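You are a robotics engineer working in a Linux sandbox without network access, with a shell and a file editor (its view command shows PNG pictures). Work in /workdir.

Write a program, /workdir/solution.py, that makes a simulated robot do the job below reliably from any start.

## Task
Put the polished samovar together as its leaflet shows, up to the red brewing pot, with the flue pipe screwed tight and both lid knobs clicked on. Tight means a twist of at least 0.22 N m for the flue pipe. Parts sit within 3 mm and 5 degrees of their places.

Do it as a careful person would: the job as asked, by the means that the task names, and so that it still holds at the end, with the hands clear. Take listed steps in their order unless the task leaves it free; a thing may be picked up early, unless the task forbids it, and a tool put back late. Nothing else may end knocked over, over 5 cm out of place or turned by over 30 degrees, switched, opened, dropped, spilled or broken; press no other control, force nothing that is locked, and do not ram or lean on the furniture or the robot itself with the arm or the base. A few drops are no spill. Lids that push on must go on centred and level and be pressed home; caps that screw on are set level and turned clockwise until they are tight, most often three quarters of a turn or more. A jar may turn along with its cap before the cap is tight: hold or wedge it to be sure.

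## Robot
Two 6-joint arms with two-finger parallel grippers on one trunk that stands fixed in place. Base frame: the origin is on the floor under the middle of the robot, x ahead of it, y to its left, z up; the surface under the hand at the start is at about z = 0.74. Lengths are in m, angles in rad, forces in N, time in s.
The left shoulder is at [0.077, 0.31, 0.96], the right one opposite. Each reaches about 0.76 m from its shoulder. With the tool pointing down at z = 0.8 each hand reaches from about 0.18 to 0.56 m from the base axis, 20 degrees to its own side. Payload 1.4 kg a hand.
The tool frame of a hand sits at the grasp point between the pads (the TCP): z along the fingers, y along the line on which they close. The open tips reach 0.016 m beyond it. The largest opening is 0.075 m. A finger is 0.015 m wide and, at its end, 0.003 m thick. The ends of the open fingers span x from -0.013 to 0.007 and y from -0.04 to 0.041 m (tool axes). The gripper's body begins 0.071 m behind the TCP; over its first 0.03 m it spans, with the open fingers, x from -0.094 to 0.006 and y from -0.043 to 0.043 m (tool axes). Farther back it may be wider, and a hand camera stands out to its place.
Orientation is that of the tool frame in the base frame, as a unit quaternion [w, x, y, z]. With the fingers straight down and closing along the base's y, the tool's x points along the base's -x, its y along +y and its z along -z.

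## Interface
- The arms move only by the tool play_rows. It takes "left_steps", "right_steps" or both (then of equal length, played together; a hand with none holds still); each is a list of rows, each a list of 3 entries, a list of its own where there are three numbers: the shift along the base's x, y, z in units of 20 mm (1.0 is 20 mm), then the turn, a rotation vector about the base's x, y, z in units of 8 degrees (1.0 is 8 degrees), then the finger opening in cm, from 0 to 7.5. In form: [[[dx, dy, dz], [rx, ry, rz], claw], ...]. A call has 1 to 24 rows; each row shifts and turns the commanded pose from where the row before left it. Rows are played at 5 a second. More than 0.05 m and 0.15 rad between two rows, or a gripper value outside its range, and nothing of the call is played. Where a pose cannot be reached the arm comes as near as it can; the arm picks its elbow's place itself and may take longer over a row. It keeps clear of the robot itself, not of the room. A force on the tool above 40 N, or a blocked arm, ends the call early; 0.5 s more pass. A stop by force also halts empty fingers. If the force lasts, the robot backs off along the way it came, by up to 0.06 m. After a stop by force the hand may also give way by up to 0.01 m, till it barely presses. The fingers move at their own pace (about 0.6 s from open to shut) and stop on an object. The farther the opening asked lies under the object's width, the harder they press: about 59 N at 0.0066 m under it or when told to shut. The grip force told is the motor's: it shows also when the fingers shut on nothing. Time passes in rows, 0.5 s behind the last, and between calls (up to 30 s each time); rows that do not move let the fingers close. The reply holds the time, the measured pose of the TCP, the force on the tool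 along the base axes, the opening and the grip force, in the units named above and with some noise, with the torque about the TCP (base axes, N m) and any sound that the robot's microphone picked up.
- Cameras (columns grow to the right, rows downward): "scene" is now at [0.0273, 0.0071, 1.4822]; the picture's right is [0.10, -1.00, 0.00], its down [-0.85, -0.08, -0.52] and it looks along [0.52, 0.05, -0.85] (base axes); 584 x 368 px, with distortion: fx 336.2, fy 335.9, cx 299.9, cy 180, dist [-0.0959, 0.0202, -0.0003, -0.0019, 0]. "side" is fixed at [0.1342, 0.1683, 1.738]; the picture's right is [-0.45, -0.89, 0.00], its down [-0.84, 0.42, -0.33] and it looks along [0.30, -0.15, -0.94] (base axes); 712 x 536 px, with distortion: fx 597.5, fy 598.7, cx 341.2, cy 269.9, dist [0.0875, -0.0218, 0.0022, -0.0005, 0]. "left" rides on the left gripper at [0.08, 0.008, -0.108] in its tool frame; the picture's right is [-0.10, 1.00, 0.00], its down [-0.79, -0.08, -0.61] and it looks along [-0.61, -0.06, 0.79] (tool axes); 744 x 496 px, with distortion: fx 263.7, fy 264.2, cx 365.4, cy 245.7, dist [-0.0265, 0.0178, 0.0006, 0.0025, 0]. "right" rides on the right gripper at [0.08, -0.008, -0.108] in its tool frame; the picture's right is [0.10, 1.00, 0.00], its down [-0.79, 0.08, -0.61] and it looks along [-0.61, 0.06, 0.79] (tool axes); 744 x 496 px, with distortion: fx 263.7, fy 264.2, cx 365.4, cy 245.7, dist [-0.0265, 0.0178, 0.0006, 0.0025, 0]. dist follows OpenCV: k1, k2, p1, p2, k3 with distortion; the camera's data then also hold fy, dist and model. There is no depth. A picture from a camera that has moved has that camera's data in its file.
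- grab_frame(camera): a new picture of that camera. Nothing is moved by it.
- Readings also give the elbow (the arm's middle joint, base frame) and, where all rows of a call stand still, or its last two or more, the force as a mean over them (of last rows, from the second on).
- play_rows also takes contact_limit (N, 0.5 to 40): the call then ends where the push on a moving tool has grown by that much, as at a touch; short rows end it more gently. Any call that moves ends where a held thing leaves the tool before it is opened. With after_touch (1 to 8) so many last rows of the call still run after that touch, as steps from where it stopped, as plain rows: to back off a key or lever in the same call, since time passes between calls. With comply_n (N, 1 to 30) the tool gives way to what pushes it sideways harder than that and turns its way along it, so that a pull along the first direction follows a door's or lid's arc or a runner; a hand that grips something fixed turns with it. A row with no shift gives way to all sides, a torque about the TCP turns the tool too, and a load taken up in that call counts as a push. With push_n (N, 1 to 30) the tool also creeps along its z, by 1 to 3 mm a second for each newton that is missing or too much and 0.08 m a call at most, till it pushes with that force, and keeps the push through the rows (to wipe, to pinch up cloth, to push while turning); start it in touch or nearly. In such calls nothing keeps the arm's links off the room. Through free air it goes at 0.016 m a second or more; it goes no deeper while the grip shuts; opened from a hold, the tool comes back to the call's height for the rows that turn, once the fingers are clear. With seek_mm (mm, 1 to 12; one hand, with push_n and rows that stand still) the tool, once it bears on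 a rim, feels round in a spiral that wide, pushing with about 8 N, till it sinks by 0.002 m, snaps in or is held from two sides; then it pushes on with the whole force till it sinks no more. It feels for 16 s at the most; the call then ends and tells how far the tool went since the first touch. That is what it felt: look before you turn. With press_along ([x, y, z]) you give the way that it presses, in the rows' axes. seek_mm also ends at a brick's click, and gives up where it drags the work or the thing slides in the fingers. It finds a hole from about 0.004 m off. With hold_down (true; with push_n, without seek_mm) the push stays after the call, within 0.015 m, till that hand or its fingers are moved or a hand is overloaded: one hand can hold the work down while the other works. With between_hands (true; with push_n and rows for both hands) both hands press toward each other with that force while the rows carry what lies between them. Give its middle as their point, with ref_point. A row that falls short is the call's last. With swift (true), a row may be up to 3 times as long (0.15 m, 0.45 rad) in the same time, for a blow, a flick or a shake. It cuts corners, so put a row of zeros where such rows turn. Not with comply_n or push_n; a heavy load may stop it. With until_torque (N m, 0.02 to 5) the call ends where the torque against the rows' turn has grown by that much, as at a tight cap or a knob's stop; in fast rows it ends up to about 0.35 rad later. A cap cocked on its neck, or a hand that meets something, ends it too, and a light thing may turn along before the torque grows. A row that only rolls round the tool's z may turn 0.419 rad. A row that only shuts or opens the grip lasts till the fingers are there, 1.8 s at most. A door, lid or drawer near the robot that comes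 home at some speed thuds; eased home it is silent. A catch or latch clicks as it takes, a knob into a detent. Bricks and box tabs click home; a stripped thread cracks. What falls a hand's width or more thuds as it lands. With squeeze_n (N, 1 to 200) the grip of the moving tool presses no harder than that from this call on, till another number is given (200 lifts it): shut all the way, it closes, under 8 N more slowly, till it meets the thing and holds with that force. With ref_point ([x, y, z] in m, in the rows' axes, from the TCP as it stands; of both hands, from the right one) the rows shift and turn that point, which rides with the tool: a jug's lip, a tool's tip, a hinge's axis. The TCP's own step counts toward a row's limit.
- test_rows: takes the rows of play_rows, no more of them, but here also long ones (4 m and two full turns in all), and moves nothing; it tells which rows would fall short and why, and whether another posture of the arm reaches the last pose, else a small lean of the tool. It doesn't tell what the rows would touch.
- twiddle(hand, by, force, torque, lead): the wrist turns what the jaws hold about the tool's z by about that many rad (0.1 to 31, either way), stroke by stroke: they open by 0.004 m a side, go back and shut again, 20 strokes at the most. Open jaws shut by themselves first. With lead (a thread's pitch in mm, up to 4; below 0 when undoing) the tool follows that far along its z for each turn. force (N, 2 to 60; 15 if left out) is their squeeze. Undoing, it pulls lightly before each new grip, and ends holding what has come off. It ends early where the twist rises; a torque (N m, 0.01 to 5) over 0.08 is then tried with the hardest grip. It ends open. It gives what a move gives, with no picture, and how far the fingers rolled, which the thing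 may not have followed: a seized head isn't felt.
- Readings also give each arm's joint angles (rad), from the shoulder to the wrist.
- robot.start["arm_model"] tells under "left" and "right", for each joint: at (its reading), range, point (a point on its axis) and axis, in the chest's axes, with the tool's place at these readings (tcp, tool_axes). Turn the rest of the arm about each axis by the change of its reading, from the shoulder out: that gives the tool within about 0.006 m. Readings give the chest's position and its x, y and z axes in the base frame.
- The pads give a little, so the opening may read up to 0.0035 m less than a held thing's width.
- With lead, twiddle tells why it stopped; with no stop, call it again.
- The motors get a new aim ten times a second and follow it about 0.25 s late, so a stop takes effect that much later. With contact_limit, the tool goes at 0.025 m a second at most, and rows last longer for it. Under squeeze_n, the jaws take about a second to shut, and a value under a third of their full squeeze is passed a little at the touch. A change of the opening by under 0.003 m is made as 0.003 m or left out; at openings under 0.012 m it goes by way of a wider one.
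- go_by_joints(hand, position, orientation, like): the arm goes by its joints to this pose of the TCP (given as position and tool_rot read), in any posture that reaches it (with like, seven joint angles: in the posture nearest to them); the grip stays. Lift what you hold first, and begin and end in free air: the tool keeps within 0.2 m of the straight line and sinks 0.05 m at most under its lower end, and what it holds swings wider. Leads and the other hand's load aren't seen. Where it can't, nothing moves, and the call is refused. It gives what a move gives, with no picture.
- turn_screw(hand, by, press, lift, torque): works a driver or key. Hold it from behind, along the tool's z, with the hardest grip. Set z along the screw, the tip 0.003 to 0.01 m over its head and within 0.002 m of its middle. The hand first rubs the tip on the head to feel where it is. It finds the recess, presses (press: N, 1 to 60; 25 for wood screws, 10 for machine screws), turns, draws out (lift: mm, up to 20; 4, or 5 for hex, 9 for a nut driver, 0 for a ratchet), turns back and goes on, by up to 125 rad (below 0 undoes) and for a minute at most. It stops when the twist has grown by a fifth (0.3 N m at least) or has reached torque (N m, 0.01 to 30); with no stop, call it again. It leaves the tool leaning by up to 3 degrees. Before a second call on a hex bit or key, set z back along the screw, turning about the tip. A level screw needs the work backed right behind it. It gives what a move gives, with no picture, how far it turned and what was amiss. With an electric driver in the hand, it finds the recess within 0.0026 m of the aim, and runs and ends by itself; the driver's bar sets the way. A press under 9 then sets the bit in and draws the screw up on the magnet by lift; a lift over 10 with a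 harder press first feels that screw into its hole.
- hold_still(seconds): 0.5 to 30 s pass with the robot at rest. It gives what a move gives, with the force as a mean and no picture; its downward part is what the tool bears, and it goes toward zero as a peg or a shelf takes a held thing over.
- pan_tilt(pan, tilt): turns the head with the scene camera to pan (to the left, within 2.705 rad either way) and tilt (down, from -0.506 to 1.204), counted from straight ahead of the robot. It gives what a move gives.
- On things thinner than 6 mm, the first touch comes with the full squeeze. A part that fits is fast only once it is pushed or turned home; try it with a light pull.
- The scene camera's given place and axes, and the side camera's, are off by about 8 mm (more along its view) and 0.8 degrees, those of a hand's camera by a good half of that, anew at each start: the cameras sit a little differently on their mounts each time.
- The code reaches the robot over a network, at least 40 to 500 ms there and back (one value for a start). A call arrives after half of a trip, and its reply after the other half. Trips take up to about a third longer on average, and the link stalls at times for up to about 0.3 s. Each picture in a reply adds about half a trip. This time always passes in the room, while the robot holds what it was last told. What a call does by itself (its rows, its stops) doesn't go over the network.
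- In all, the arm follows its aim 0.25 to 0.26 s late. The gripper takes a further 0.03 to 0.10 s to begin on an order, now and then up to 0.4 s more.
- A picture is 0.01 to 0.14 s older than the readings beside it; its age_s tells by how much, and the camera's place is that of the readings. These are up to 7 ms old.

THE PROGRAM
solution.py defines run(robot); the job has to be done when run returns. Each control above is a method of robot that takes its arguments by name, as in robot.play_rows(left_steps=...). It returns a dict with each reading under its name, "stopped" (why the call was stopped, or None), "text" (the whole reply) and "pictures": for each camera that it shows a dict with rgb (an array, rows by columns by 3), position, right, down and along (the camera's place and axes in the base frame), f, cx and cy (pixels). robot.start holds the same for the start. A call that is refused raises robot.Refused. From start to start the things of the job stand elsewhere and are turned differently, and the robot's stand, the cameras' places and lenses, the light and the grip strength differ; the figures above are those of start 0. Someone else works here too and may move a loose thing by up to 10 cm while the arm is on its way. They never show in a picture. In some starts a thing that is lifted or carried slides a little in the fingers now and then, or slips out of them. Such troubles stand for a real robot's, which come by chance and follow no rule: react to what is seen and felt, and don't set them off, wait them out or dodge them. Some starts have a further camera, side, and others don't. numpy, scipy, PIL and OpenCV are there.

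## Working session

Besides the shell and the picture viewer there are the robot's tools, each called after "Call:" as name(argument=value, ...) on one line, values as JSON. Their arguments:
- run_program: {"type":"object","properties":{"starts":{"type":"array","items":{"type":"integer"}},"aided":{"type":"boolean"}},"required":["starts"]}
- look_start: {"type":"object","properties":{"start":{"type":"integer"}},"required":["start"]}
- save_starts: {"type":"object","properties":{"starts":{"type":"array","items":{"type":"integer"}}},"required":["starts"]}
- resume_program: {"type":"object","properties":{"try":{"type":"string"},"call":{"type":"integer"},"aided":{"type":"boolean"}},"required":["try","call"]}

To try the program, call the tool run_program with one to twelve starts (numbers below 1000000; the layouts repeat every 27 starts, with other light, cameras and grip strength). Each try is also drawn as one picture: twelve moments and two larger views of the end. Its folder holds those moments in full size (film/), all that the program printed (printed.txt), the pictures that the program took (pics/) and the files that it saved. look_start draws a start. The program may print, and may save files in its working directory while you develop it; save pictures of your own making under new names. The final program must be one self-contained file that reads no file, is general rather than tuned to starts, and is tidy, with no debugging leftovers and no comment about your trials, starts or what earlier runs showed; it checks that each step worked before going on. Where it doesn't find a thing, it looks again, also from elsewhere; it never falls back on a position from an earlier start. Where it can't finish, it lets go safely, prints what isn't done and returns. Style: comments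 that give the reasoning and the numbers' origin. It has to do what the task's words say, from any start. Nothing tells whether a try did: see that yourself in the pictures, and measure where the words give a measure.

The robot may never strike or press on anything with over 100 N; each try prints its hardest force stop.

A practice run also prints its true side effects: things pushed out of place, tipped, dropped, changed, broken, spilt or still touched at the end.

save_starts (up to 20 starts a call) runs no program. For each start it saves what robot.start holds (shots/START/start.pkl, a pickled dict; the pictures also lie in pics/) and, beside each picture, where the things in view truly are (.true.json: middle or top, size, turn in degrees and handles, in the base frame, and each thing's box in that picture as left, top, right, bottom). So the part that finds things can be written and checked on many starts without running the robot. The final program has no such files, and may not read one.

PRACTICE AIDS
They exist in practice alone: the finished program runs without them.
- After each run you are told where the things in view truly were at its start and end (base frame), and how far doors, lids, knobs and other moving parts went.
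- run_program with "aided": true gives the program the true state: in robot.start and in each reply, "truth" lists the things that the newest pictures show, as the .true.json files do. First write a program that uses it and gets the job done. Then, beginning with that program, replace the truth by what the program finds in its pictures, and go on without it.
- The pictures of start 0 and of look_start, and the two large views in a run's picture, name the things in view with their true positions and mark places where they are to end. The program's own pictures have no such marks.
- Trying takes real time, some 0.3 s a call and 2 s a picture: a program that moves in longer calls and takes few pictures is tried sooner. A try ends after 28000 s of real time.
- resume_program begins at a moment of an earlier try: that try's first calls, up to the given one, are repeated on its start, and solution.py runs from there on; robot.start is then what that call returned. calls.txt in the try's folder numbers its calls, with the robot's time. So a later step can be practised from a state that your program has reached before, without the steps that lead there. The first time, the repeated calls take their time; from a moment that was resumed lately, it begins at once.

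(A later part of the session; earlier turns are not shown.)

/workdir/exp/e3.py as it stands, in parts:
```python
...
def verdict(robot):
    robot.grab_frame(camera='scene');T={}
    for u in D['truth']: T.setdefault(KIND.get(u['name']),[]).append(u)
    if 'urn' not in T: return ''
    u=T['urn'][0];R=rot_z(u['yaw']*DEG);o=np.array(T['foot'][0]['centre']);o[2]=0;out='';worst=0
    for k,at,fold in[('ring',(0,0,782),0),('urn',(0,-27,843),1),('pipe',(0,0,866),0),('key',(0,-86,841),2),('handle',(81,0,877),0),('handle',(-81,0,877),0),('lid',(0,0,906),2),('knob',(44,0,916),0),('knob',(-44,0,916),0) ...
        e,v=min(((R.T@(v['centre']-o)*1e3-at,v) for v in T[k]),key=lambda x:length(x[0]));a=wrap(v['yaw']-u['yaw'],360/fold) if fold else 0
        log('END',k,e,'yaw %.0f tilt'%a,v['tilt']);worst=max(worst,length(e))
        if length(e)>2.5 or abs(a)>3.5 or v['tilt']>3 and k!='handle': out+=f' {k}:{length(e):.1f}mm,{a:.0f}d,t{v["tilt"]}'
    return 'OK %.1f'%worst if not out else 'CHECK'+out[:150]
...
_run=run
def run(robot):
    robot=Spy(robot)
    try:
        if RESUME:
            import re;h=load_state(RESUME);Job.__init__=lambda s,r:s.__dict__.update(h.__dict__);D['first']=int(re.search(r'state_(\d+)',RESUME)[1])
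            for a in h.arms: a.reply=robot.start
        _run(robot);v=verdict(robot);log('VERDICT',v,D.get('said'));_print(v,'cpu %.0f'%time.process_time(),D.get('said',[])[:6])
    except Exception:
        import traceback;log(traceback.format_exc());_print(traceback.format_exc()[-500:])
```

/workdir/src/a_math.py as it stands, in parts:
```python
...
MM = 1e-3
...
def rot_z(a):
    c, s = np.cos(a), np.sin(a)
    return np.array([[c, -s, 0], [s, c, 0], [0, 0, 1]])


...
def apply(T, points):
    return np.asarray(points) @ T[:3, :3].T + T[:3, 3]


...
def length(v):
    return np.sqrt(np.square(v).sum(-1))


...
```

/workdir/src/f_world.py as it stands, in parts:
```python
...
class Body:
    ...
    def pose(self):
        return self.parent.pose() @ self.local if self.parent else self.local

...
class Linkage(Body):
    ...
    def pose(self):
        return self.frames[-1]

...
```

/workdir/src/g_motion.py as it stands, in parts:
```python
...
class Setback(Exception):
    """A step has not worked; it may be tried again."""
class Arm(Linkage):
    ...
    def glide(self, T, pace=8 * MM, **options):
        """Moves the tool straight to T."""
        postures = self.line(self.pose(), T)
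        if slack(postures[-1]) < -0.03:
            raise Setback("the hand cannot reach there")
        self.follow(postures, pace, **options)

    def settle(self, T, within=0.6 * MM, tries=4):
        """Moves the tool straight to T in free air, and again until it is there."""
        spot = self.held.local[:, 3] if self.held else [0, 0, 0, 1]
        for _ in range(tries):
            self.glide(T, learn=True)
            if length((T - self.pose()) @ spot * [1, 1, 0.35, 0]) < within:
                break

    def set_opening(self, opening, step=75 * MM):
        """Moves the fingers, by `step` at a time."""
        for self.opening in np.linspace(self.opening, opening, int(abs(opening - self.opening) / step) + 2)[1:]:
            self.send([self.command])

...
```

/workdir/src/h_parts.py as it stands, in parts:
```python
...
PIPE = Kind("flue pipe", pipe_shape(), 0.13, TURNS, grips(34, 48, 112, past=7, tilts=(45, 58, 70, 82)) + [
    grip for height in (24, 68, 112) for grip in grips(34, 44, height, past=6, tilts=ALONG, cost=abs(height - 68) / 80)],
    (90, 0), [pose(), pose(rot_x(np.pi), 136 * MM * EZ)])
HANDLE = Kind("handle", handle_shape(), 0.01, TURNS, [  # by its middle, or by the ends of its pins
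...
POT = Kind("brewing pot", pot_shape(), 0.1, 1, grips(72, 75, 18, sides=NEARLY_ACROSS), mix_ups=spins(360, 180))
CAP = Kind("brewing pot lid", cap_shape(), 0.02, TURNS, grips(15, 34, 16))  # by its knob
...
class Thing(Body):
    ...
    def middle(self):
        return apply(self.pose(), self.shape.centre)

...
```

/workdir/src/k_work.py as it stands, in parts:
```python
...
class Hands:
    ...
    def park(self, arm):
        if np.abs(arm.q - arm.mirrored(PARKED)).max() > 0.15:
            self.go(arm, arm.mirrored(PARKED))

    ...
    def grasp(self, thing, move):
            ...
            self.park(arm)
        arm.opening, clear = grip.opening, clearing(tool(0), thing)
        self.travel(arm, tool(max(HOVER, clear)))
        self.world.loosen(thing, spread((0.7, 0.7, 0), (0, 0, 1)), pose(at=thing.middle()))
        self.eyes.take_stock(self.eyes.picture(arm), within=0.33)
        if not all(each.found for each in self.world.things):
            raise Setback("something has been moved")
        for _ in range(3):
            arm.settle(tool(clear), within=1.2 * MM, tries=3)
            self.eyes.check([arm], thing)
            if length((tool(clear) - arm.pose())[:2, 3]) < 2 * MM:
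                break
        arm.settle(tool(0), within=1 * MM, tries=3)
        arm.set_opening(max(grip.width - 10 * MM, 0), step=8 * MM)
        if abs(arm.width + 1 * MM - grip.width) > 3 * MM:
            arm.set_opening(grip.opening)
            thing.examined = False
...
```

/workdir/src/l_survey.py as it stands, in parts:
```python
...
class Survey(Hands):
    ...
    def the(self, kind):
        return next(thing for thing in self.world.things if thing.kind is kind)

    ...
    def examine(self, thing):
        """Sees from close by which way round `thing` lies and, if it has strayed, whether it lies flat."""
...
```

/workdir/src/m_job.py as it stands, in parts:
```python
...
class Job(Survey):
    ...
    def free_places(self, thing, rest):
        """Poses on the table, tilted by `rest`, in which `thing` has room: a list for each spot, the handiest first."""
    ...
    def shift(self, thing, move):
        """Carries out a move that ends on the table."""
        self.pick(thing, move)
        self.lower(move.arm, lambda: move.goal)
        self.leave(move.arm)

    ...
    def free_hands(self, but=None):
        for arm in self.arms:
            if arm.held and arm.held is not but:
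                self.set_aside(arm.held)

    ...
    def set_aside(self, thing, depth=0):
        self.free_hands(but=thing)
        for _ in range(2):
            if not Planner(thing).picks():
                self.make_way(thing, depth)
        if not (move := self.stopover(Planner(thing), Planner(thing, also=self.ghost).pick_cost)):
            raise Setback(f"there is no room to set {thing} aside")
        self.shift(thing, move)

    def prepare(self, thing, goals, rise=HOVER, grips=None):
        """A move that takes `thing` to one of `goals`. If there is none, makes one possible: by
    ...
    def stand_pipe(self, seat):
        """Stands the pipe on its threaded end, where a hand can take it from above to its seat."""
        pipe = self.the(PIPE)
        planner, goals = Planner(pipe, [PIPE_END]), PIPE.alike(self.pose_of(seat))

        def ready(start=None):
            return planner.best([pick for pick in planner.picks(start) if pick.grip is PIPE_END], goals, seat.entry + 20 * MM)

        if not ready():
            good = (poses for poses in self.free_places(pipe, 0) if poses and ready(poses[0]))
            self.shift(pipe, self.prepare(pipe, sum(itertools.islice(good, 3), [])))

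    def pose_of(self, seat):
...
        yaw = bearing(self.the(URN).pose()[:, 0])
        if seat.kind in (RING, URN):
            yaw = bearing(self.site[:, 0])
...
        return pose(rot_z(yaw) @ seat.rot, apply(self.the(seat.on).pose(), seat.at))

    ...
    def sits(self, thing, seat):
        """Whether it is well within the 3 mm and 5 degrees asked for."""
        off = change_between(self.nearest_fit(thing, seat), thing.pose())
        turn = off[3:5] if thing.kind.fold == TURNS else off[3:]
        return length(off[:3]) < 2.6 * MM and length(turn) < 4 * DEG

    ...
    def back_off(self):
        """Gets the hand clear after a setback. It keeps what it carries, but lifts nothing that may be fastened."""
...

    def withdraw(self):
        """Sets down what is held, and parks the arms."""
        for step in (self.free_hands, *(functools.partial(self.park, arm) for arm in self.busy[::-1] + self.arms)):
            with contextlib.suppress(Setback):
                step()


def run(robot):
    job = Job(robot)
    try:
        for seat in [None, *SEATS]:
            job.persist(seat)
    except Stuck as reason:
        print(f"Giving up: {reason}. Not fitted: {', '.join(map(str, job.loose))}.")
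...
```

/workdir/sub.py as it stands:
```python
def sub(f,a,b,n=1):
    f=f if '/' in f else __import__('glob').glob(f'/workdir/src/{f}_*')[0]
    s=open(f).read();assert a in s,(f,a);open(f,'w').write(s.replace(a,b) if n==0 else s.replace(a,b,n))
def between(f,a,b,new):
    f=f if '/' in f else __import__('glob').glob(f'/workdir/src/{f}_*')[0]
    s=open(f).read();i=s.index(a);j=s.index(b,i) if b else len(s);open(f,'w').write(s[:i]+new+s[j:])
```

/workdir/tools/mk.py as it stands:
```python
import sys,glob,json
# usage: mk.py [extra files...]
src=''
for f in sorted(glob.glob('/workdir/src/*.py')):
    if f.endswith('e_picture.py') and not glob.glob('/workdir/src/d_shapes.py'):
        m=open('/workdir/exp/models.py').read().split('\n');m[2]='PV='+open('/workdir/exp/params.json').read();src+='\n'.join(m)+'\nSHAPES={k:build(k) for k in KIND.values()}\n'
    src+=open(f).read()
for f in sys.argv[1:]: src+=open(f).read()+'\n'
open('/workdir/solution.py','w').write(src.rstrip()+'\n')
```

```bash
cd /workdir && export OMP_NUM_THREADS=1 && python - <<'E'
from sub import *
sub('/workdir/exp/e3.py',"('urn',(0,-27,843),1)","('urn',(0,-28.7,843),1)")
sub('/workdir/exp/e3.py',"('pot',(2,0,970),1)","('pot',(0,0,970),1)")
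sub('m',"""        return pose(rot_z(yaw) @ seat.rot, apply(self.the(seat.on).pose(), seat.at))""","""        at = apply(self.the(seat.on).pose(), seat.at)
        if seat.kind in (POT, CAP):  # half way back to the samovar's axis, or errors would add up along the stack
            at[:2] = (at + self.the(PIPE).middle())[:2] / 2
        return pose(rot_z(yaw) @ seat.rot, at)""")
sub('m',"length(off[:3]) < 2.6 * MM","length(off[:3]) < 2.4 * MM")
sub('m',"""        if not ready():
            good = (poses for poses in self.free_places(pipe, 0) if poses and ready(poses[0]))
            self.shift(pipe, self.prepare(pipe, sum(itertools.islice(good, 3), [])))
""","""        for _ in range(2):
            if not ready():
                good = (poses for poses in self.free_places(pipe, 0) if poses and ready(poses[0]))
                self.shift(pipe, self.prepare(pipe, sum(itertools.islice(good, 3), [])))
                self.examine(pipe)
""")
sub('h',"    (90, 0), [pose()","    (90, 0, 180), [pose()")
between('g',"    def settle(","    def set_opening",'''    def settle(self, T, within):
        """Moves the tool straight to T in free air, and again till it is there, asking a little less each time."""
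        spot = self.held.local[:, 3] if self.held else [0, 0, 0, 1]
        for tolerance in within + np.array([0, 0, 0.2, 0.5, 0.8, 1.1, 1.5, 2]) * MM:
            self.glide(T, learn=True)
            if length((T - self.pose()) @ spot * [1, 1, 0.35, 0]) < tolerance:
                return
        raise Setback(f"the {self.side} hand does not get to its place")

''')
sub('k',", tries=3)",")",0)
between('m',"    def withdraw(","def run(",'''    def withdraw(self):
        """Sets down what is held, and parks the arms."""
        for attempt in range(5):
            with contextlib.suppress(Setback):
                if attempt or self.loose:
                    self.back_off()
                self.free_hands()
                for arm in self.busy[::-1] + self.arms:
                    self.park(arm)
                return


''')
E
python tools/mk.py exp/dev.py exp/e3.py; (timeout 500 python tools/fake.py "[2,5,6,7,8,11]" > tmp/o1 & timeout 500 python tools/fake.py "[12,14,15,16,17,10]" > tmp/o2; wait; cat tmp/o1 tmp/o2)
```

```text
2 cpu 18 sim 865 crown:r1 foot:l0 ring:l1 urn:l0 pipe:l3 pipe:l2 pipe:l1 handle:r4 handle:r4 key:l3 key:l1 lid:r1 knob:l1 knob:l2 crown:l1 pot:l0 cap:r1 []
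5 cpu 22 sim 876 crown:l0 foot:l0 ring:l1 knob:l1 urn:l1 urn:l0 pipe:l4 pipe:l1 handle:r4 handle:r4 key:l5 lid:r1 knob:l1 knob:r2 crown:l1 pot:r1 cap:r1 []
6 cpu 17 sim 826 lid:l0 knob:l1 foot:l0 ring:l1 crown:l0 urn:l2 pipe:l1 pipe:l1 handle:r5 handle:r5 key:r4 lid:l1 knob:l1 knob:l1 crown:l0 pot:r1 cap:r3 []
7 cpu 20 sim 932 crown:l0 knob:r1 foot:l0 ring:l3 lid:l1 knob:l1 urn:l0 pipe:l7 pipe:l1 handle:r4 handle:r4 key:l4 lid:l1 knob:r2 knob:r1 crown:l0 pot:l1 cap:l1 []
8 cpu 17 sim 712 foot:l0 ring:l1 urn:l0 pipe:l2 pipe:l1 handle:r4 handle:r4 key:r2 lid:r1 knob:l1 knob:l1 crown:l0 pot:r1 cap:r1 []
11 cpu 21 sim 987 cap:l0 knob:l2 foot:l0 ring:l1 urn:l1 urn:l0 pipe:l4 pipe:l2 pipe:l1 handle:r4 handle:r6 key:l4 key:l1 lid:r1 knob:l1 knob:l1 crown:l1 pot:r2 cap:l1 []
12 cpu 17 sim 800 crown:r0 foot:l0 ring:l1 urn:l1 pipe:l4 pipe:l1 handle:r4 handle:r4 key:r3 key:l1 lid:r1 knob:l2 knob:l1 crown:r0 pot:l1 cap:r1 []
14 cpu 24 sim 1009 knob:l2 foot:l0 ring:l1 lid:l0 crown:r0 knob:l2 urn:l0 pipe:l4 pipe:l1 handle:r4 handle:r4 key:r7 key:l4 lid:l1 knob:l1 knob:l1 crown:l0 pot:l0 cap:l1 []
15 cpu 17 sim 848 lid:l0 foot:l0 ring:l1 urn:l1 pipe:l3 pipe:l1 handle:l6 handle:l8 key:l3 key:l2 lid:l1 knob:l1 knob:l2 crown:r1 pot:l2 cap:r1 []
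16 cpu 18 sim 848 crown:l0 foot:l0 ring:l1 lid:l0 urn:l1 urn:l0 pipe:l3 pipe:l1 handle:r4 handle:r4 key:r2 lid:l1 knob:l2 knob:l1 crown:l0 pot:r1 cap:r1 []
17 cpu 19 sim 878 lid:l0 crown:l0 foot:l0 ring:l2 urn:l0 pipe:l3 pipe:l2 pipe:l1 handle:r4 handle:r4 key:l5 lid:l1 knob:l1 knob:l1 crown:l0 pot:r1 cap:r1 []
10 cpu 22 sim 989 crown:l0 knob:l1 foot:l1 ring:l1 cap:l0 urn:l0 pipe:l5 pipe:l1 handle:r6 key:l5 handle:r7 handle:l3 key:l1 lid:r1 knob:l1 knob:l1 crown:l1 pot:l1 cap:l1 []
```

```bash
cd /workdir && ls && wc -l src/*.py solution.py
```

```text
exp
pics
runs
shots
solution.py
src
start0
sub.py
tmp
tools
   115 src/a_math.py
   216 src/b_solid.py
   106 src/c_arm.py
   104 src/d_shapes.py
   200 src/e_picture.py
   280 src/f_world.py
   138 src/g_motion.py
   135 src/h_parts.py
   248 src/i_space.py
   132 src/j_a_search.py
   122 src/j_eyes.py
   204 src/k_work.py
    78 src/l_survey.py
   297 src/m_job.py
  2500 solution.py
  4875 total
```

```bash
cd /workdir && cat src/m_job.py
```

```text
# ----------------------------------------------------------------------------
# The job
# ----------------------------------------------------------------------------

class Seat:
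    """Where a part belongs (mm), in the frame of the part `on` that centres it. They meet `entry` mm above
    that, and the part stands `proud` till it is fastened."""

    def __init__(self, kind, on, at, entry, proud=0, rot=np.eye(3), grips=None):
        self.kind, self.on, self.rot, self.grips = kind, on, rot, grips
        self.at, self.entry, self.proud = np.array(at) * MM, entry * MM, proud * MM


SEATS = [  # in the leaflet's order
    Seat(RING, FOOT, (0, 0, 30), 10),
    Seat(URN, FOOT, (0, 0, 47), 18),
    Seat(PIPE, FOOT, (0, 0, 58), 14, proud=8, grips=[PIPE_END]),
    Seat(HANDLE, URN, (81, 0, 89.8), 11, rot=rot_x(np.pi / 2)),
    Seat(HANDLE, URN, (-81, 0, 89.8), 11, rot=rot_x(np.pi / 2)),
    Seat(KEY, URN, (0, -86, 27.2), 19),
    Seat(LID, PIPE, (0, 0, 95), 32),
    Seat(KNOB, LID, (44, 0, 13), 8.5, proud=1.5),
    Seat(KNOB, LID, (-44, 0, 13), 8.5, proud=1.5),
    Seat(CROWN, PIPE, (0, 0, 121), 15),
    Seat(POT, CROWN, (0, 0, 22), 7),
    Seat(CAP, POT, (0, 0, 51), 7),
]


class Job(Survey):
    def __init__(self, robot):
        super().__init__(robot)
        self.loose = [thing for thing in self.world.things if thing.kind.grips]
        self.table = None  # corners of the part of the table that may be used
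        self.site = None
        self.ghost = []  # clouds of points where the samovar is going to stand

    def free_places(self, thing, rest):
        """Poses on the table, tilted by `rest`, in which `thing` has room: a list for each spot, the handiest first."""
        others = [other.skin() for other in self.world.things if other is not thing]
        taken = cKDTree(thinned(np.vstack(others + self.world.clutter + self.ghost)[:, :2], 5 * MM))
        T = thing.kind.on_table(pose(rot_x(rest * DEG)))
        radius = length(apply(T, thing.shape.coarse_skin)[:, :2]).max()
        (x0, y0), (x1, y1) = self.table
        grid = np.mgrid[max(x0 + 0.7 * radius, 0.26):x1:0.01, y0 + 0.7 * radius:y1 - radius:0.01].reshape(2, -1).T
        room = taken.query(grid)[0]
        # An arm works best about 0.33 m from its shoulder.
        reach = np.min([length(grid - shoulder(side)[:2]) for side in SIDES], 0)
        merit = np.where(room > 25 * MM, np.minimum(room, radius + 0.06) - 2 * np.square(reach - 0.33), -FAR)
        while merit.max() > -FAR:
            spot = np.r_[grid[merit.argmax()], 0]
            merit[length(grid - spot[:2]) < 0.05] = -FAR
            poses = [turned(pose(at=spot), steps) @ T for steps in range(0, TURNS, 2)]
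            yield [each for each in poses if taken.query(apply(each, thing.shape.coarse_skin)[:, :2])[0].min() > 14 * MM]

    def shift(self, thing, move):
        """Carries out a move that ends on the table."""
        self.pick(thing, move)
        self.lower(move.arm, lambda: move.goal)
        self.leave(move.arm)

    def stopover(self, planner, onward):
        """The best move to a free place, counting the cost `onward(pose)` of going on from there."""
        thing, best, spots = planner.thing, Move(), 0
        picks = planner.picks()
        for poses in self.free_places(thing, thing.kind.rests[0]) if picks else ():
            for T in poses:
                move = planner.best(picks, [T] if T[2, 2] > 0.9 else thing.kind.alike(T))
                if move.cost < best.cost and (cost := move.cost + onward(move.goal)) < best.cost:
                    best = dataclasses.replace(move, cost=cost)
            spots += bool(best)
            if best.cost < picks[0].cost + 3 * spots:
                break
        return best

    def free_hands(self, but=None):
        for arm in self.arms:
            if arm.held and arm.held is not but:
                self.set_aside(arm.held)

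    def make_way(self, thing, depth):
        """Sets aside a part that keeps the hands from `thing`."""
        near = sorted((other for other in self.loose if other is not thing),
                      key=lambda other: length(other.middle() - thing.middle()))[:5]
        for group in (group for count in (1, 2) for group in itertools.combinations(near, count)):
            if depth < 2 and Planner(thing, but=group).picks():
                return self.set_aside(group[0], depth + 1)
        raise Setback(f"no hand can get at {thing}")

    def set_aside(self, thing, depth=0):
        self.free_hands(but=thing)
        for _ in range(2):
            if not Planner(thing).picks():
                self.make_way(thing, depth)
        if not (move := self.stopover(Planner(thing), Planner(thing, also=self.ghost).pick_cost)):
            raise Setback(f"there is no room to set {thing} aside")
        self.shift(thing, move)

    def prepare(self, thing, goals, rise=HOVER, grips=None):
        """A move that takes `thing` to one of `goals`. If there is none, makes one possible: by
        setting the thing down elsewhere to grip it anew, or by clearing away what is in the way."""
        def direct(start=None):
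            return planner.best(planner.picks(start), goals, rise)

        self.free_hands(but=thing)
        for _ in range(4):
            planner = Planner(thing, grips)
            if not planner.picks():
                self.make_way(thing, 0)
            elif move := direct():
                return move
            elif move := self.stopover(planner, lambda T: direct(T).cost):
                self.shift(thing, move)
            else:
                break
        raise Setback(f"no hand can take {thing} to its place")

    def choose_site(self):
        """The urn's pose over the table: with its tap to the robot, in reach of both arms, and where
        the fewest parts have to make way."""
        def cost(site):
            outline = cKDTree(apply(site, URN.shape.coarse_skin)[:, :2])
            near = [thing for thing in self.loose if thing.kind not in (FOOT, RING, URN)
                    and outline.query(thing.middle()[:2])[0] < 40 * MM]
            return len({*near, *self.lying_on(site)}) + np.square((site[:2, 3] - [0.34, 0.03]) / [0.06, 0.07]).sum()

        # The foot's pads lie 46 mm from its middle. To screw the pipe, a hand has to point straight
        # down at z = 0.93, which it can up to 0.42 m from its shoulder.
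        front = max(0.32, self.table[0, 0] + 50 * MM)
        side = min(SIDES, key=lambda side: length(self.the(PIPE).middle() + 0.1 * EY - shoulder(side)))
        facing = min(map(shoulder, SIDES), key=lambda point: length(self.the(HOLDER).middle() - point))
        sites = [pose(rot_z(bearing(facing[:2] - [x, y]) + np.pi / 2), (x, y, TABLE_Z)) for x in np.arange(front, front + 0.06, 0.01)
                 for y in np.arange(-0.2, 0.2, 0.01) if length([x, y] - shoulder(side)[:2]) < 0.4]
        return min(sites, key=cost)

    def lying_on(self, site):
        return [thing for thing in self.loose if thing.kind is not FOOT
                and length(apply(thing.pose(), thing.shape.coarse_skin)[:, :2] - site[:2, 3]).min() < 74 * MM]

    def place_foot(self):
        if self.table is None:
            # The table is square to the robot, so it reaches at least as far as the things on it.
            soles = np.vstack([thing.skin() for thing in self.world.things])
            soles = soles[soles[:, 2] < TABLE_Z + 18 * MM, :2]
            self.table = np.array([soles.min(0), soles.max(0)])
        site, foot = self.choose_site(), self.the(FOOT)
        self.site = site
        self.ghost = [apply(site, kind.shape.skin + height * MM * EZ) for kind, height in ((URN, 47), (POT, 201))]
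        for thing in self.lying_on(site):
            self.set_aside(thing)
        self.shift(foot, self.prepare(foot, FOOT.alike(site)))
        self.loose.remove(foot)

    def clear_round_site(self):
        """Sets aside the parts that the hands could hardly get at once the urn stands."""
        for thing in self.loose:
            if thing.kind is not URN and length(thing.middle() - self.the(FOOT).middle()) < 0.2:
                now, later = (Planner(thing, but=self.loose, also=also).picks() for also in ((), self.ghost))
                if now and (len(later) < len(now) / 6 or later[0].cost > now[0].cost + 2):
                    self.set_aside(thing)

    def stand_pipe(self, seat):
        """Stands the pipe on its threaded end, where a hand can take it from above to its seat."""
        pipe = self.the(PIPE)
        planner, goals = Planner(pipe, [PIPE_END]), PIPE.alike(self.pose_of(seat))

        def ready(start=None):
            return planner.best([pick for pick in planner.picks(start) if pick.grip is PIPE_END], goals, seat.entry + 20 * MM)

        for _ in range(2):
            if not ready():
                good = (poses for poses in self.free_places(pipe, 0) if poses and ready(poses[0]))
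                self.shift(pipe, self.prepare(pipe, sum(itertools.islice(good, 3), [])))
                self.examine(pipe)

    def pose_of(self, seat):
        """The urn is turned to suit the foot's six pads, and every later part to suit the urn."""
        yaw = bearing(self.the(URN).pose()[:, 0])
        if seat.kind in (RING, URN):
            yaw = bearing(self.site[:, 0])
            yaw += wrap(bearing(self.the(FOOT).pose()[:, 0]) - yaw, np.pi / 3)
        at = apply(self.the(seat.on).pose(), seat.at)
        if seat.kind in (POT, CAP):  # half way back to the samovar's axis, or errors would add up along the stack
            at[:2] = (at + self.the(PIPE).middle())[:2] / 2
        return pose(rot_z(yaw) @ seat.rot, at)

    def nearest_fit(self, thing, seat):
        return min(thing.kind.alike(self.pose_of(seat)), key=lambda T: length(change_between(T, thing.pose())))

    def sits(self, thing, seat):
        """Whether it is well within the 3 mm and 5 degrees asked for."""
        off = change_between(self.nearest_fit(thing, seat), thing.pose())
        turn = off[3:5] if thing.kind.fold == TURNS else off[3:]
        return length(off[:3]) < 2.4 * MM and length(turn) < 4 * DEG

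    def bring(self, thing, seat):
        """Puts `thing` into its seat, and keeps hold of it."""
        kind, self.world.heard = thing.kind, ""
        if kind is URN:
            self.clear_round_site()
        if kind is PIPE:
            self.stand_pipe(seat)
        move = self.prepare(thing, kind.alike(self.pose_of(seat)), seat.entry + 20 * MM, seat.grips)
        turn = min(kind.alike(pose()), key=lambda T: np.abs(self.pose_of(seat) @ T - move.goal).sum())
        self.pick(thing, move)
        self.lower(move.arm, lambda: self.pose_of(seat) @ turn, self.the(seat.on), seat.entry, seat.proud)
        thing.seat = seat

    def fit(self, seat):
        under = self.the(seat.on)
        thing = min((thing for thing in self.loose if thing.kind is seat.kind),
                    key=lambda thing: (thing.parent not in self.arms, length(thing.middle() - self.pose_of(seat)[:3, 3])))
        if not thing.seat:
            self.bring(thing, seat)
        elif picks := Planner(thing, seat.grips).picks():
            self.grasp(thing, picks[0])
        else:
            raise Setback(f"no hand can get at {thing} in its seat")
        arm, fast = thing.parent, thing.kind is PIPE
        if thing.kind is PIPE:
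            self.screw_tight(arm, lambda: self.pose_of(seat), under)
            self.world.loosen(under, spread((6, 6, 0), 0))  # the last turn may have taken the foot along
            self.eyes.tell_turn(self.eyes.picture(self.busy[-1]), under, [inverse(T) for T in spins(70, 6)])
        if thing.kind is KNOB:
            fast = self.click_on(arm)
        self.leave(arm, under, fast)
        if not fast and not self.sits(thing, seat):
            thing.seat = None
            raise Setback(f"{thing} does not sit right")
        # Now its seat tells its height and tilt better than the pictures do.
        self.world.loosen(thing, spread(0.7, 1))
        self.world.insist(under, thing, self.nearest_fit(thing, seat),
                          spread((0.4 if fast else 1.5,) * 2 + (0.3,), (0.3, 0.3, 999)), pose(at=thing.middle()))
        self.loose.remove(thing)

    def look_in_seat(self, seat, picture, thing):
        """A part that is not on the table may have fallen into its seat."""
        if seat and not thing.found and thing.kind is seat.kind:
            under, before = self.the(seat.on), self.world.state()
            self.world.reset(thing, under, inverse(under.pose()) @ shifted(self.pose_of(seat), seat.proud / 2 * EZ), spread(3, 5))
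            if self.eyes.tell_turn(picture, thing, thing.kind.mix_ups) <= 0:
                return self.world.restore(before)
            thing.set_found(True)
            thing.seat = seat if seat.proud else None

    def back_off(self):
        """Gets the hand clear after a setback. It keeps what it carries, but lifts nothing that may be fastened."""
        for arm in self.busy[:1]:
            arm.balked.append(arm.pose())
            with contextlib.suppress(Setback):
                arm.send([arm.command])  # fingers that are empty now shut
            if arm.has_dropped():
                arm.held.set_found(False)
                self.let_go(arm, None)
            elif arm.held and arm.held.seat:
                self.let_go(arm, self.the(arm.held.seat.on))
            if arm.pose()[2, 3] < 1.03:
                self.rise(arm, 60 * MM)

    def persist(self, seat=None):
        """Does one step of the leaflet, as often as it takes. The first step, without a seat, is the foot's."""
        for attempt in range(8):
            try:
                if attempt:
                    self.back_off()
                if self.missing():
                    self.find_all(functools.partial(self.look_in_seat, seat))
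                for thing in sorted(self.loose, key=lambda thing: thing.middle()[1]):
                    if not thing.examined:
                        self.examine(thing)
                return self.fit(seat) if seat else self.place_foot()
            except Setback as setback:
                print(f"Trying again: {setback}")
        raise Stuck("too many setbacks")

    def withdraw(self):
        """Sets down what is held, and parks the arms."""
        for attempt in range(5):
            with contextlib.suppress(Setback):
                if attempt or self.loose:
                    self.back_off()
                self.free_hands()
                for arm in self.busy[::-1] + self.arms:
                    self.park(arm)
                return


def run(robot):
    job = Job(robot)
    try:
        for seat in [None, *SEATS]:
            job.persist(seat)
    except Stuck as reason:
        print(f"Giving up: {reason}. Not fitted: {', '.join(map(str, job.loose))}.")
    job.withdraw()
```

```bash
cd /workdir && cat src/g_motion.py src/h_parts.py
```

```text
# ----------------------------------------------------------------------------
# Moving an arm
# ----------------------------------------------------------------------------

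class Setback(Exception):
    """A step has not worked; it may be tried again."""


class Arm(Linkage):
    # The joints are springs (N m / rad), and friction holds them this far (rad) behind their command.
    STIFFNESS = np.array([80, 80, 80, 10, 10, 10])
    FRICTION = np.array([0.007, 0.015, 0.008, 0.005, 0.005, 0.005])

    def __init__(self, robot, world, side):
        super().__init__(world, side, robot.start)
        world.arms.append(self)
        self.robot, self.reply = robot, robot.start
        self.command, self.sent = self.q, forward(side, self.q)
        self.lag = np.array([self.FRICTION, -self.FRICTION])  # as learnt, for each way of turning
        self.opening = 75 * MM
        self.held = self.grip = None
        self.balked = []  # the tool's poses at setbacks

    def mirrored(self, posture):
        """A posture of the left arm, as this arm takes it."""
        return posture * [SIDES[self.side], 1, 1, 1, SIDES[self.side], SIDES[self.side]]

    def take_in(self, reply):
        self.reply = reply
        self.world.heard += str(reply.get("heard") or "")
        for arm in self.world.arms:
            arm.read(reply)

    def send(self, postures, **options):
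        """Commands these postures, one a row."""
        for first in range(0, len(postures), 24):
            rows = []
            for self.command in postures[first:first + 24]:
                # The robot rounds each row, so they are rounded here and the rest is carried on.
                T = forward(self.side, self.command)
                shift = (T - self.sent)[:3, 3].round(4)
                turn = vector_of(T[:3, :3] @ self.sent[:3, :3].T).round(3)
                self.sent = pose(rot_of(turn) @ self.sent[:3, :3], self.sent[:3, 3] + shift)
                rows.append([(shift / 0.02).tolist(), (turn / (8 * DEG)).tolist(),
                             float(np.clip(100 * self.opening, 0, 7.5))])
            self.take_in(self.robot.play_rows(**{self.side + "_steps": rows}, **options))
            if self.reply["stopped"] or "short by" in self.reply["text"]:
                why = self.reply["stopped"] or f"the {self.side} hand falls short"
                self.resume()
                raise Setback(why)
            if self.has_dropped():
                raise Setback(f"{self.held} has slipped out")

    def has_dropped(self):
        return self.held and self.width < self.grip.width / 3

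    def resume(self):
        """Rows are relative, so after a stop the command is made a known pose again."""
        self.command = self.q + self.yield_to(self.q)
        self.sent = forward(self.side, self.command)
        x, y, z, w = Rotation.from_matrix(self.sent[:3, :3]).as_quat().tolist()
        try:
            self.take_in(self.robot.go_by_joints(
                hand=self.side, position=self.sent[:3, 3].tolist(), orientation=[w, x, y, z],
                like=self.reply[self.side + "_joint angles"]))
        except self.robot.Refused:
            pass  # the stop has left the command near the tool, and the lag that is learnt takes up the rest

    def yield_to(self, q, push=0.0):
        """How far the joints give way under the load, and when it is pressed down with `push` N."""
        frames = self.frames_at(q)
        up, wrench = frames[-1][2, :3], np.zeros(6)
        if self.held:
            for force, spot in ((9.81 * self.load, self.held.shape.centre), (-push, np.zeros(3))):
                wrench += force * np.r_[up, np.cross(apply(self.held.local, spot), up)]
        return jacobian(frames).T @ wrench / self.STIFFNESS

    def follow(self, postures, pace, push=0.0, learn=False, **options):
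        """Goes through the postures at `pace` m a row, leading each joint by its friction."""
        way = np.vstack([self.q, postures])
        turning = np.clip(np.diff(way, axis=0) / 1.5e-3, -1, 1)
        aims = [q + self.yield_to(q, push) + self.lag[0] * (1 + t) / 2 + self.lag[1] * (1 - t) / 2
                for q, t in zip(way[1:], turning)]
        aims = np.clip(aims, JOINT_LOW - [0, 0, 0.1, 0, 0, 0], JOINT_HIGH)
        self.send(paced(self.side, np.vstack([self.command, aims]), pace), **options)
        if learn:
            self.lag += 0.5 * np.clip(way[-1] - self.q, -0.015, 0.015) * [turning[-1] == 1, turning[-1] == -1]
            self.lag = np.clip(self.lag, -0.04, 0.04)

    def line(self, A, B):
        """Postures along the straight way of the tool from A to B."""
        shift, turn = (B - A)[:3, 3], vector_of(B[:3, :3] @ A[:3, :3].T)
        shares = np.linspace(0, 1, int(max(length(shift) / 0.015, length(turn) / 0.1)) + 2)[1:]
        return [self.posture(pose(rot_of(s * turn) @ A[:3, :3], A[:3, 3] + s * shift)) for s in shares]

    def glide(self, T, pace=8 * MM, **options):
        """Moves the tool straight to T."""
        postures = self.line(self.pose(), T)
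        if slack(postures[-1]) < -0.03:
            raise Setback("the hand cannot reach there")
        self.follow(postures, pace, **options)

    def settle(self, T, within):
        """Moves the tool straight to T in free air, and again till it is there, asking a little less each time."""
        spot = self.held.local[:, 3] if self.held else [0, 0, 0, 1]
        for tolerance in within + np.array([0, 0, 0.2, 0.5, 0.8, 1.1, 1.5, 2]) * MM:
            self.glide(T, learn=True)
            if length((T - self.pose()) @ spot * [1, 1, 0.35, 0]) < tolerance:
                return
        raise Setback(f"the {self.side} hand does not get to its place")

    def set_opening(self, opening, step=75 * MM):
        """Moves the fingers, by `step` at a time."""
        for self.opening in np.linspace(self.opening, opening, int(abs(opening - self.opening) / step) + 2)[1:]:
            self.send([self.command])

    def bear_down(self, push):
        """Rests the held thing where it is, and presses on it with `push` N."""
        self.follow([self.q], 5 * MM, push=9.81 * self.load + push)


def refined(postures, step):
    return np.vstack([postures[:1]] + [np.linspace(a, b, int(np.abs(b - a).max() / step) + 2)[1:]
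                                       for a, b in zip(postures, postures[1:])])


def paced(side, postures, pace):
    """One posture a row, along straight lines in joint space."""
    fine = refined(postures, 0.04)
    tools = [forward(side, q) for q in fine]
    steps = np.array([change_between(A, B) for A, B in zip(tools, tools[1:])])
    rows = np.r_[0, np.maximum(length(steps[:, :3]) / pace, length(steps[:, 3:]) / 0.105).cumsum()]
    # Start and stop gently; the fastest row is then 1.3 times the mean, still under 0.15 rad.
    share = np.linspace(0, 1, int(rows[-1]) + 2)[1:]
    marks = rows[-1] * (share - 0.3 * np.sin(2 * np.pi * share) / (2 * np.pi))
    return np.column_stack([np.interp(marks, rows, joint) for joint in fine.T])


# ----------------------------------------------------------------------------
# The parts, and the ways in which each can be held
# ----------------------------------------------------------------------------

TURNS = 24  # directions round a part's axis that are tried
PAD = np.array([-1, 0, 7]) * MM  # the middle of a fingertip's pad, in the tool's frame
TIP_CORNERS = np.array([[6.4, 0, 15.4], [-5, 0, 15.4]]) * MM


def turned(T, steps):
    return T @ pose(rot_z(2 * np.pi * steps / TURNS))


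class Grip:
    """A way of holding a part; lengths in mm, angles in degrees. The fingers close along the part's y
    and are tilted about it by `tilt`, camera down. On a part that stands their tips end at `height`.
    On one that lies they cross its axis at `height` and end `past` beyond it. `sides` are the steps
    by which the grip may be turned round the part; fingers that come `askew` turn the part as they shut."""

    def __init__(self, tilt, width, opening, height, past=None, aside=0, sides=range(TURNS), askew=0, cost=0,
                 axes=np.eye(3)):
        rot = rot_y(-tilt * DEG) @ DOWN
        corners = (TIP_CORNERS - PAD) @ rot.T / MM
        pad = ((0, aside, height - corners[:, 2].min()) if past is None
               else (np.sign(tilt) * (past - (np.sign(tilt) * corners[:, 0]).max()), aside, height))
        self.tools = [turned(pose(), side) @ pose(axes) @ pose(rot, np.array(pad) * MM - rot @ PAD) for side in sides]
        self.askew = pose(rot_z(askew * DEG))
        self.width, self.opening, self.cost = width * MM, opening * MM, cost + abs(askew) / 12


def grips(*size, tilts=(-30, -15, 0, 12, 24, 34, 41, 47, 52), **options):
    return [Grip(tilt, *size, **options) for tilt in tilts]


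ACROSS = (0, TURNS // 2)
NEARLY_ACROSS = [side + step for side in ACROSS for step in range(-3, 4)]
ALONG = [square + tilt for square in (-90, 90) for tilt in (-35, -18, 0, 15, 28, 38, 43, 47)]
PIPE_END = Grip(0, 34, 56, 112)


@dataclasses.dataclass(eq=False)
class Kind:
    name: str
    shape: Shape
    kg: float = 0
    fold: int = TURNS  # how often it looks the same in a full turn
    grips: list = ()
    rests: tuple = (0,)  # the tilts about its x (degrees) in which it can lie on the table, the usual one first
    mix_ups: list = (pose(),)  # the ways round that are hard to tell apart from afar

    def on_table(self, T, x=0.0, y=0.0):
        """The pose, turned as T, in which it rests on the table with its middle at (x, y)."""
        middle, lowest = apply(T, self.shape.centre), apply(T, self.shape.skin)[:, 2].min()
        return shifted(T, [x - middle[0], y - middle[1], TABLE_Z - lowest])

    def at_rest(self, T):
        """The pose nearest to T in which it rests on the table."""
        tilt = min(self.rests, key=lambda rest: abs(rest * DEG - angle_between(T[:3, 2], EZ)))
        axis = rot_z(bearing(T[:, 2])) @ rot_y(tilt * DEG) @ EZ
        return self.on_table(pose(swing(T[:3, 2], axis) @ T[:3, :3]), *apply(T, self.shape.centre)[:2])

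    def ways_to_lie(self, rest):
        """Poses on the table, turned by steps that move its far end by about 15 mm."""
        T = self.on_table(pose(rot_x(rest * DEG)))
        if rest % 180 == 0 and self.fold == TURNS or self in (FOOT, LID):  # their pads and pins hardly show
            return [T]
        span = 0.9 if self is LEAFLET else 2 * np.pi / (1 if rest else self.fold)
        reach = length(apply(T, self.shape.skin)[:, :2]).max()
        return [pose(rot_z(yaw)) @ T for yaw in np.linspace(-span / 2, span / 2, int(span * reach / 0.018) + 4, False)]

    def alike(self, T):
        """The poses that cannot be told from T."""
        ends = (T, T @ pose(rot_x(np.pi))) if self is HANDLE else (T,)
        return [turned(end, steps) for end in ends for steps in range(0, TURNS, TURNS // self.fold)]


def spins(span, step):
    return [pose(rot_z(angle * DEG)) for angle in np.arange(0, span, step)]


FOOT = Kind("foot", foot_shape(), 1.0, 6, grips(9.4, 35, 50), mix_ups=spins(60, 7.5))  # by its stud
RING = Kind("vent ring", ring_shape(), 0.04, TURNS, grips(54, 75, 5))
URN = Kind("urn", urn_shape(), 0.38, 1, [  # by its wall, away from the brackets
    grip for aside in (-58, 58) for grip in grips(4.5, 30, 90, tilts=(0, 15, 30), aside=aside, sides=NEARLY_ACROSS)],
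    mix_ups=spins(360, 180))
PIPE = Kind("flue pipe", pipe_shape(), 0.13, TURNS, grips(34, 48, 112, past=7, tilts=(45, 58, 70, 82)) + [
    grip for height in (24, 68, 112) for grip in grips(34, 44, height, past=6, tilts=ALONG, cost=abs(height - 68) / 80)],
    (90, 0, 180), [pose(), pose(rot_x(np.pi), 136 * MM * EZ)])
HANDLE = Kind("handle", handle_shape(), 0.01, TURNS, [  # by its middle, or by the ends of its pins
    *grips(17, 26, 0, past=6, tilts=ALONG),
    *(Grip(0, 54, 66, -6.5, axes=rot_x(way * np.pi / 2), cost=1.5) for way in (-1, 1))], (90,))
KEY = Kind("tap key", key_shape(), 0.02, 2, [  # by the faces of its bow, or by its edges
    *(grip for askew in (0, -15, 15, -30, 30) for grip in grips(4.5, 34, 28, sides=ACROSS, askew=askew)),
    *grips(31.4, 48, 27, sides=(6, 18), cost=1), *grips(31.4, 48, 27, sides=(5, 7, 17, 19), cost=3)],
    mix_ups=spins(180, 20))
LID = Kind("lid", lid_shape(), 0.13, 2, grips(44, 58, 18), mix_ups=spins(180, 7.5))  # by its collar
KNOB = Kind("lid knob", knob_shape(), 0.005, TURNS, grips(18, 30, 3.5))
CROWN = Kind("crown", crown_shape(), 0.05, TURNS, grips(60, 75, 12))
POT = Kind("brewing pot", pot_shape(), 0.1, 1, grips(72, 75, 18, sides=NEARLY_ACROSS), mix_ups=spins(360, 180))
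CAP = Kind("brewing pot lid", cap_shape(), 0.02, TURNS, grips(15, 34, 16))  # by its knob
HOLDER = Kind("polishing holder", holder_shape(), fold=1)
LEAFLET = Kind("leaflet", leaflet_shape(), fold=1)


class Thing(Body):
    def __init__(self, world, kind):
        super().__init__(world, None, pose(), np.zeros(6), kind.shape)
        world.things.append(self)
        self.kind = kind
        self.found = False
        self.first_place = None
        self.strayed = False  # it has been lost, and may lie in any way
        self.examined = False  # from close by, since it was last found
        self.seat = None  # where it has been put in

    def __str__(self):
        return "the " + self.kind.name

    def set_found(self, found):
        self.examined, self.seat = False, None
        self.strayed |= not found
        for thing in self.group():
            thing.found = found

    def middle(self):
        return apply(self.pose(), self.shape.centre)

    def skin(self):
        return apply(self.pose(), self.shape.skin)

    def group(self):
        """Itself and all that it carries, the largest first."""
        return sorted((thing for thing in self.world.things if thing.rides_on(self)), key=lambda t: -t.shape.radius)
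```

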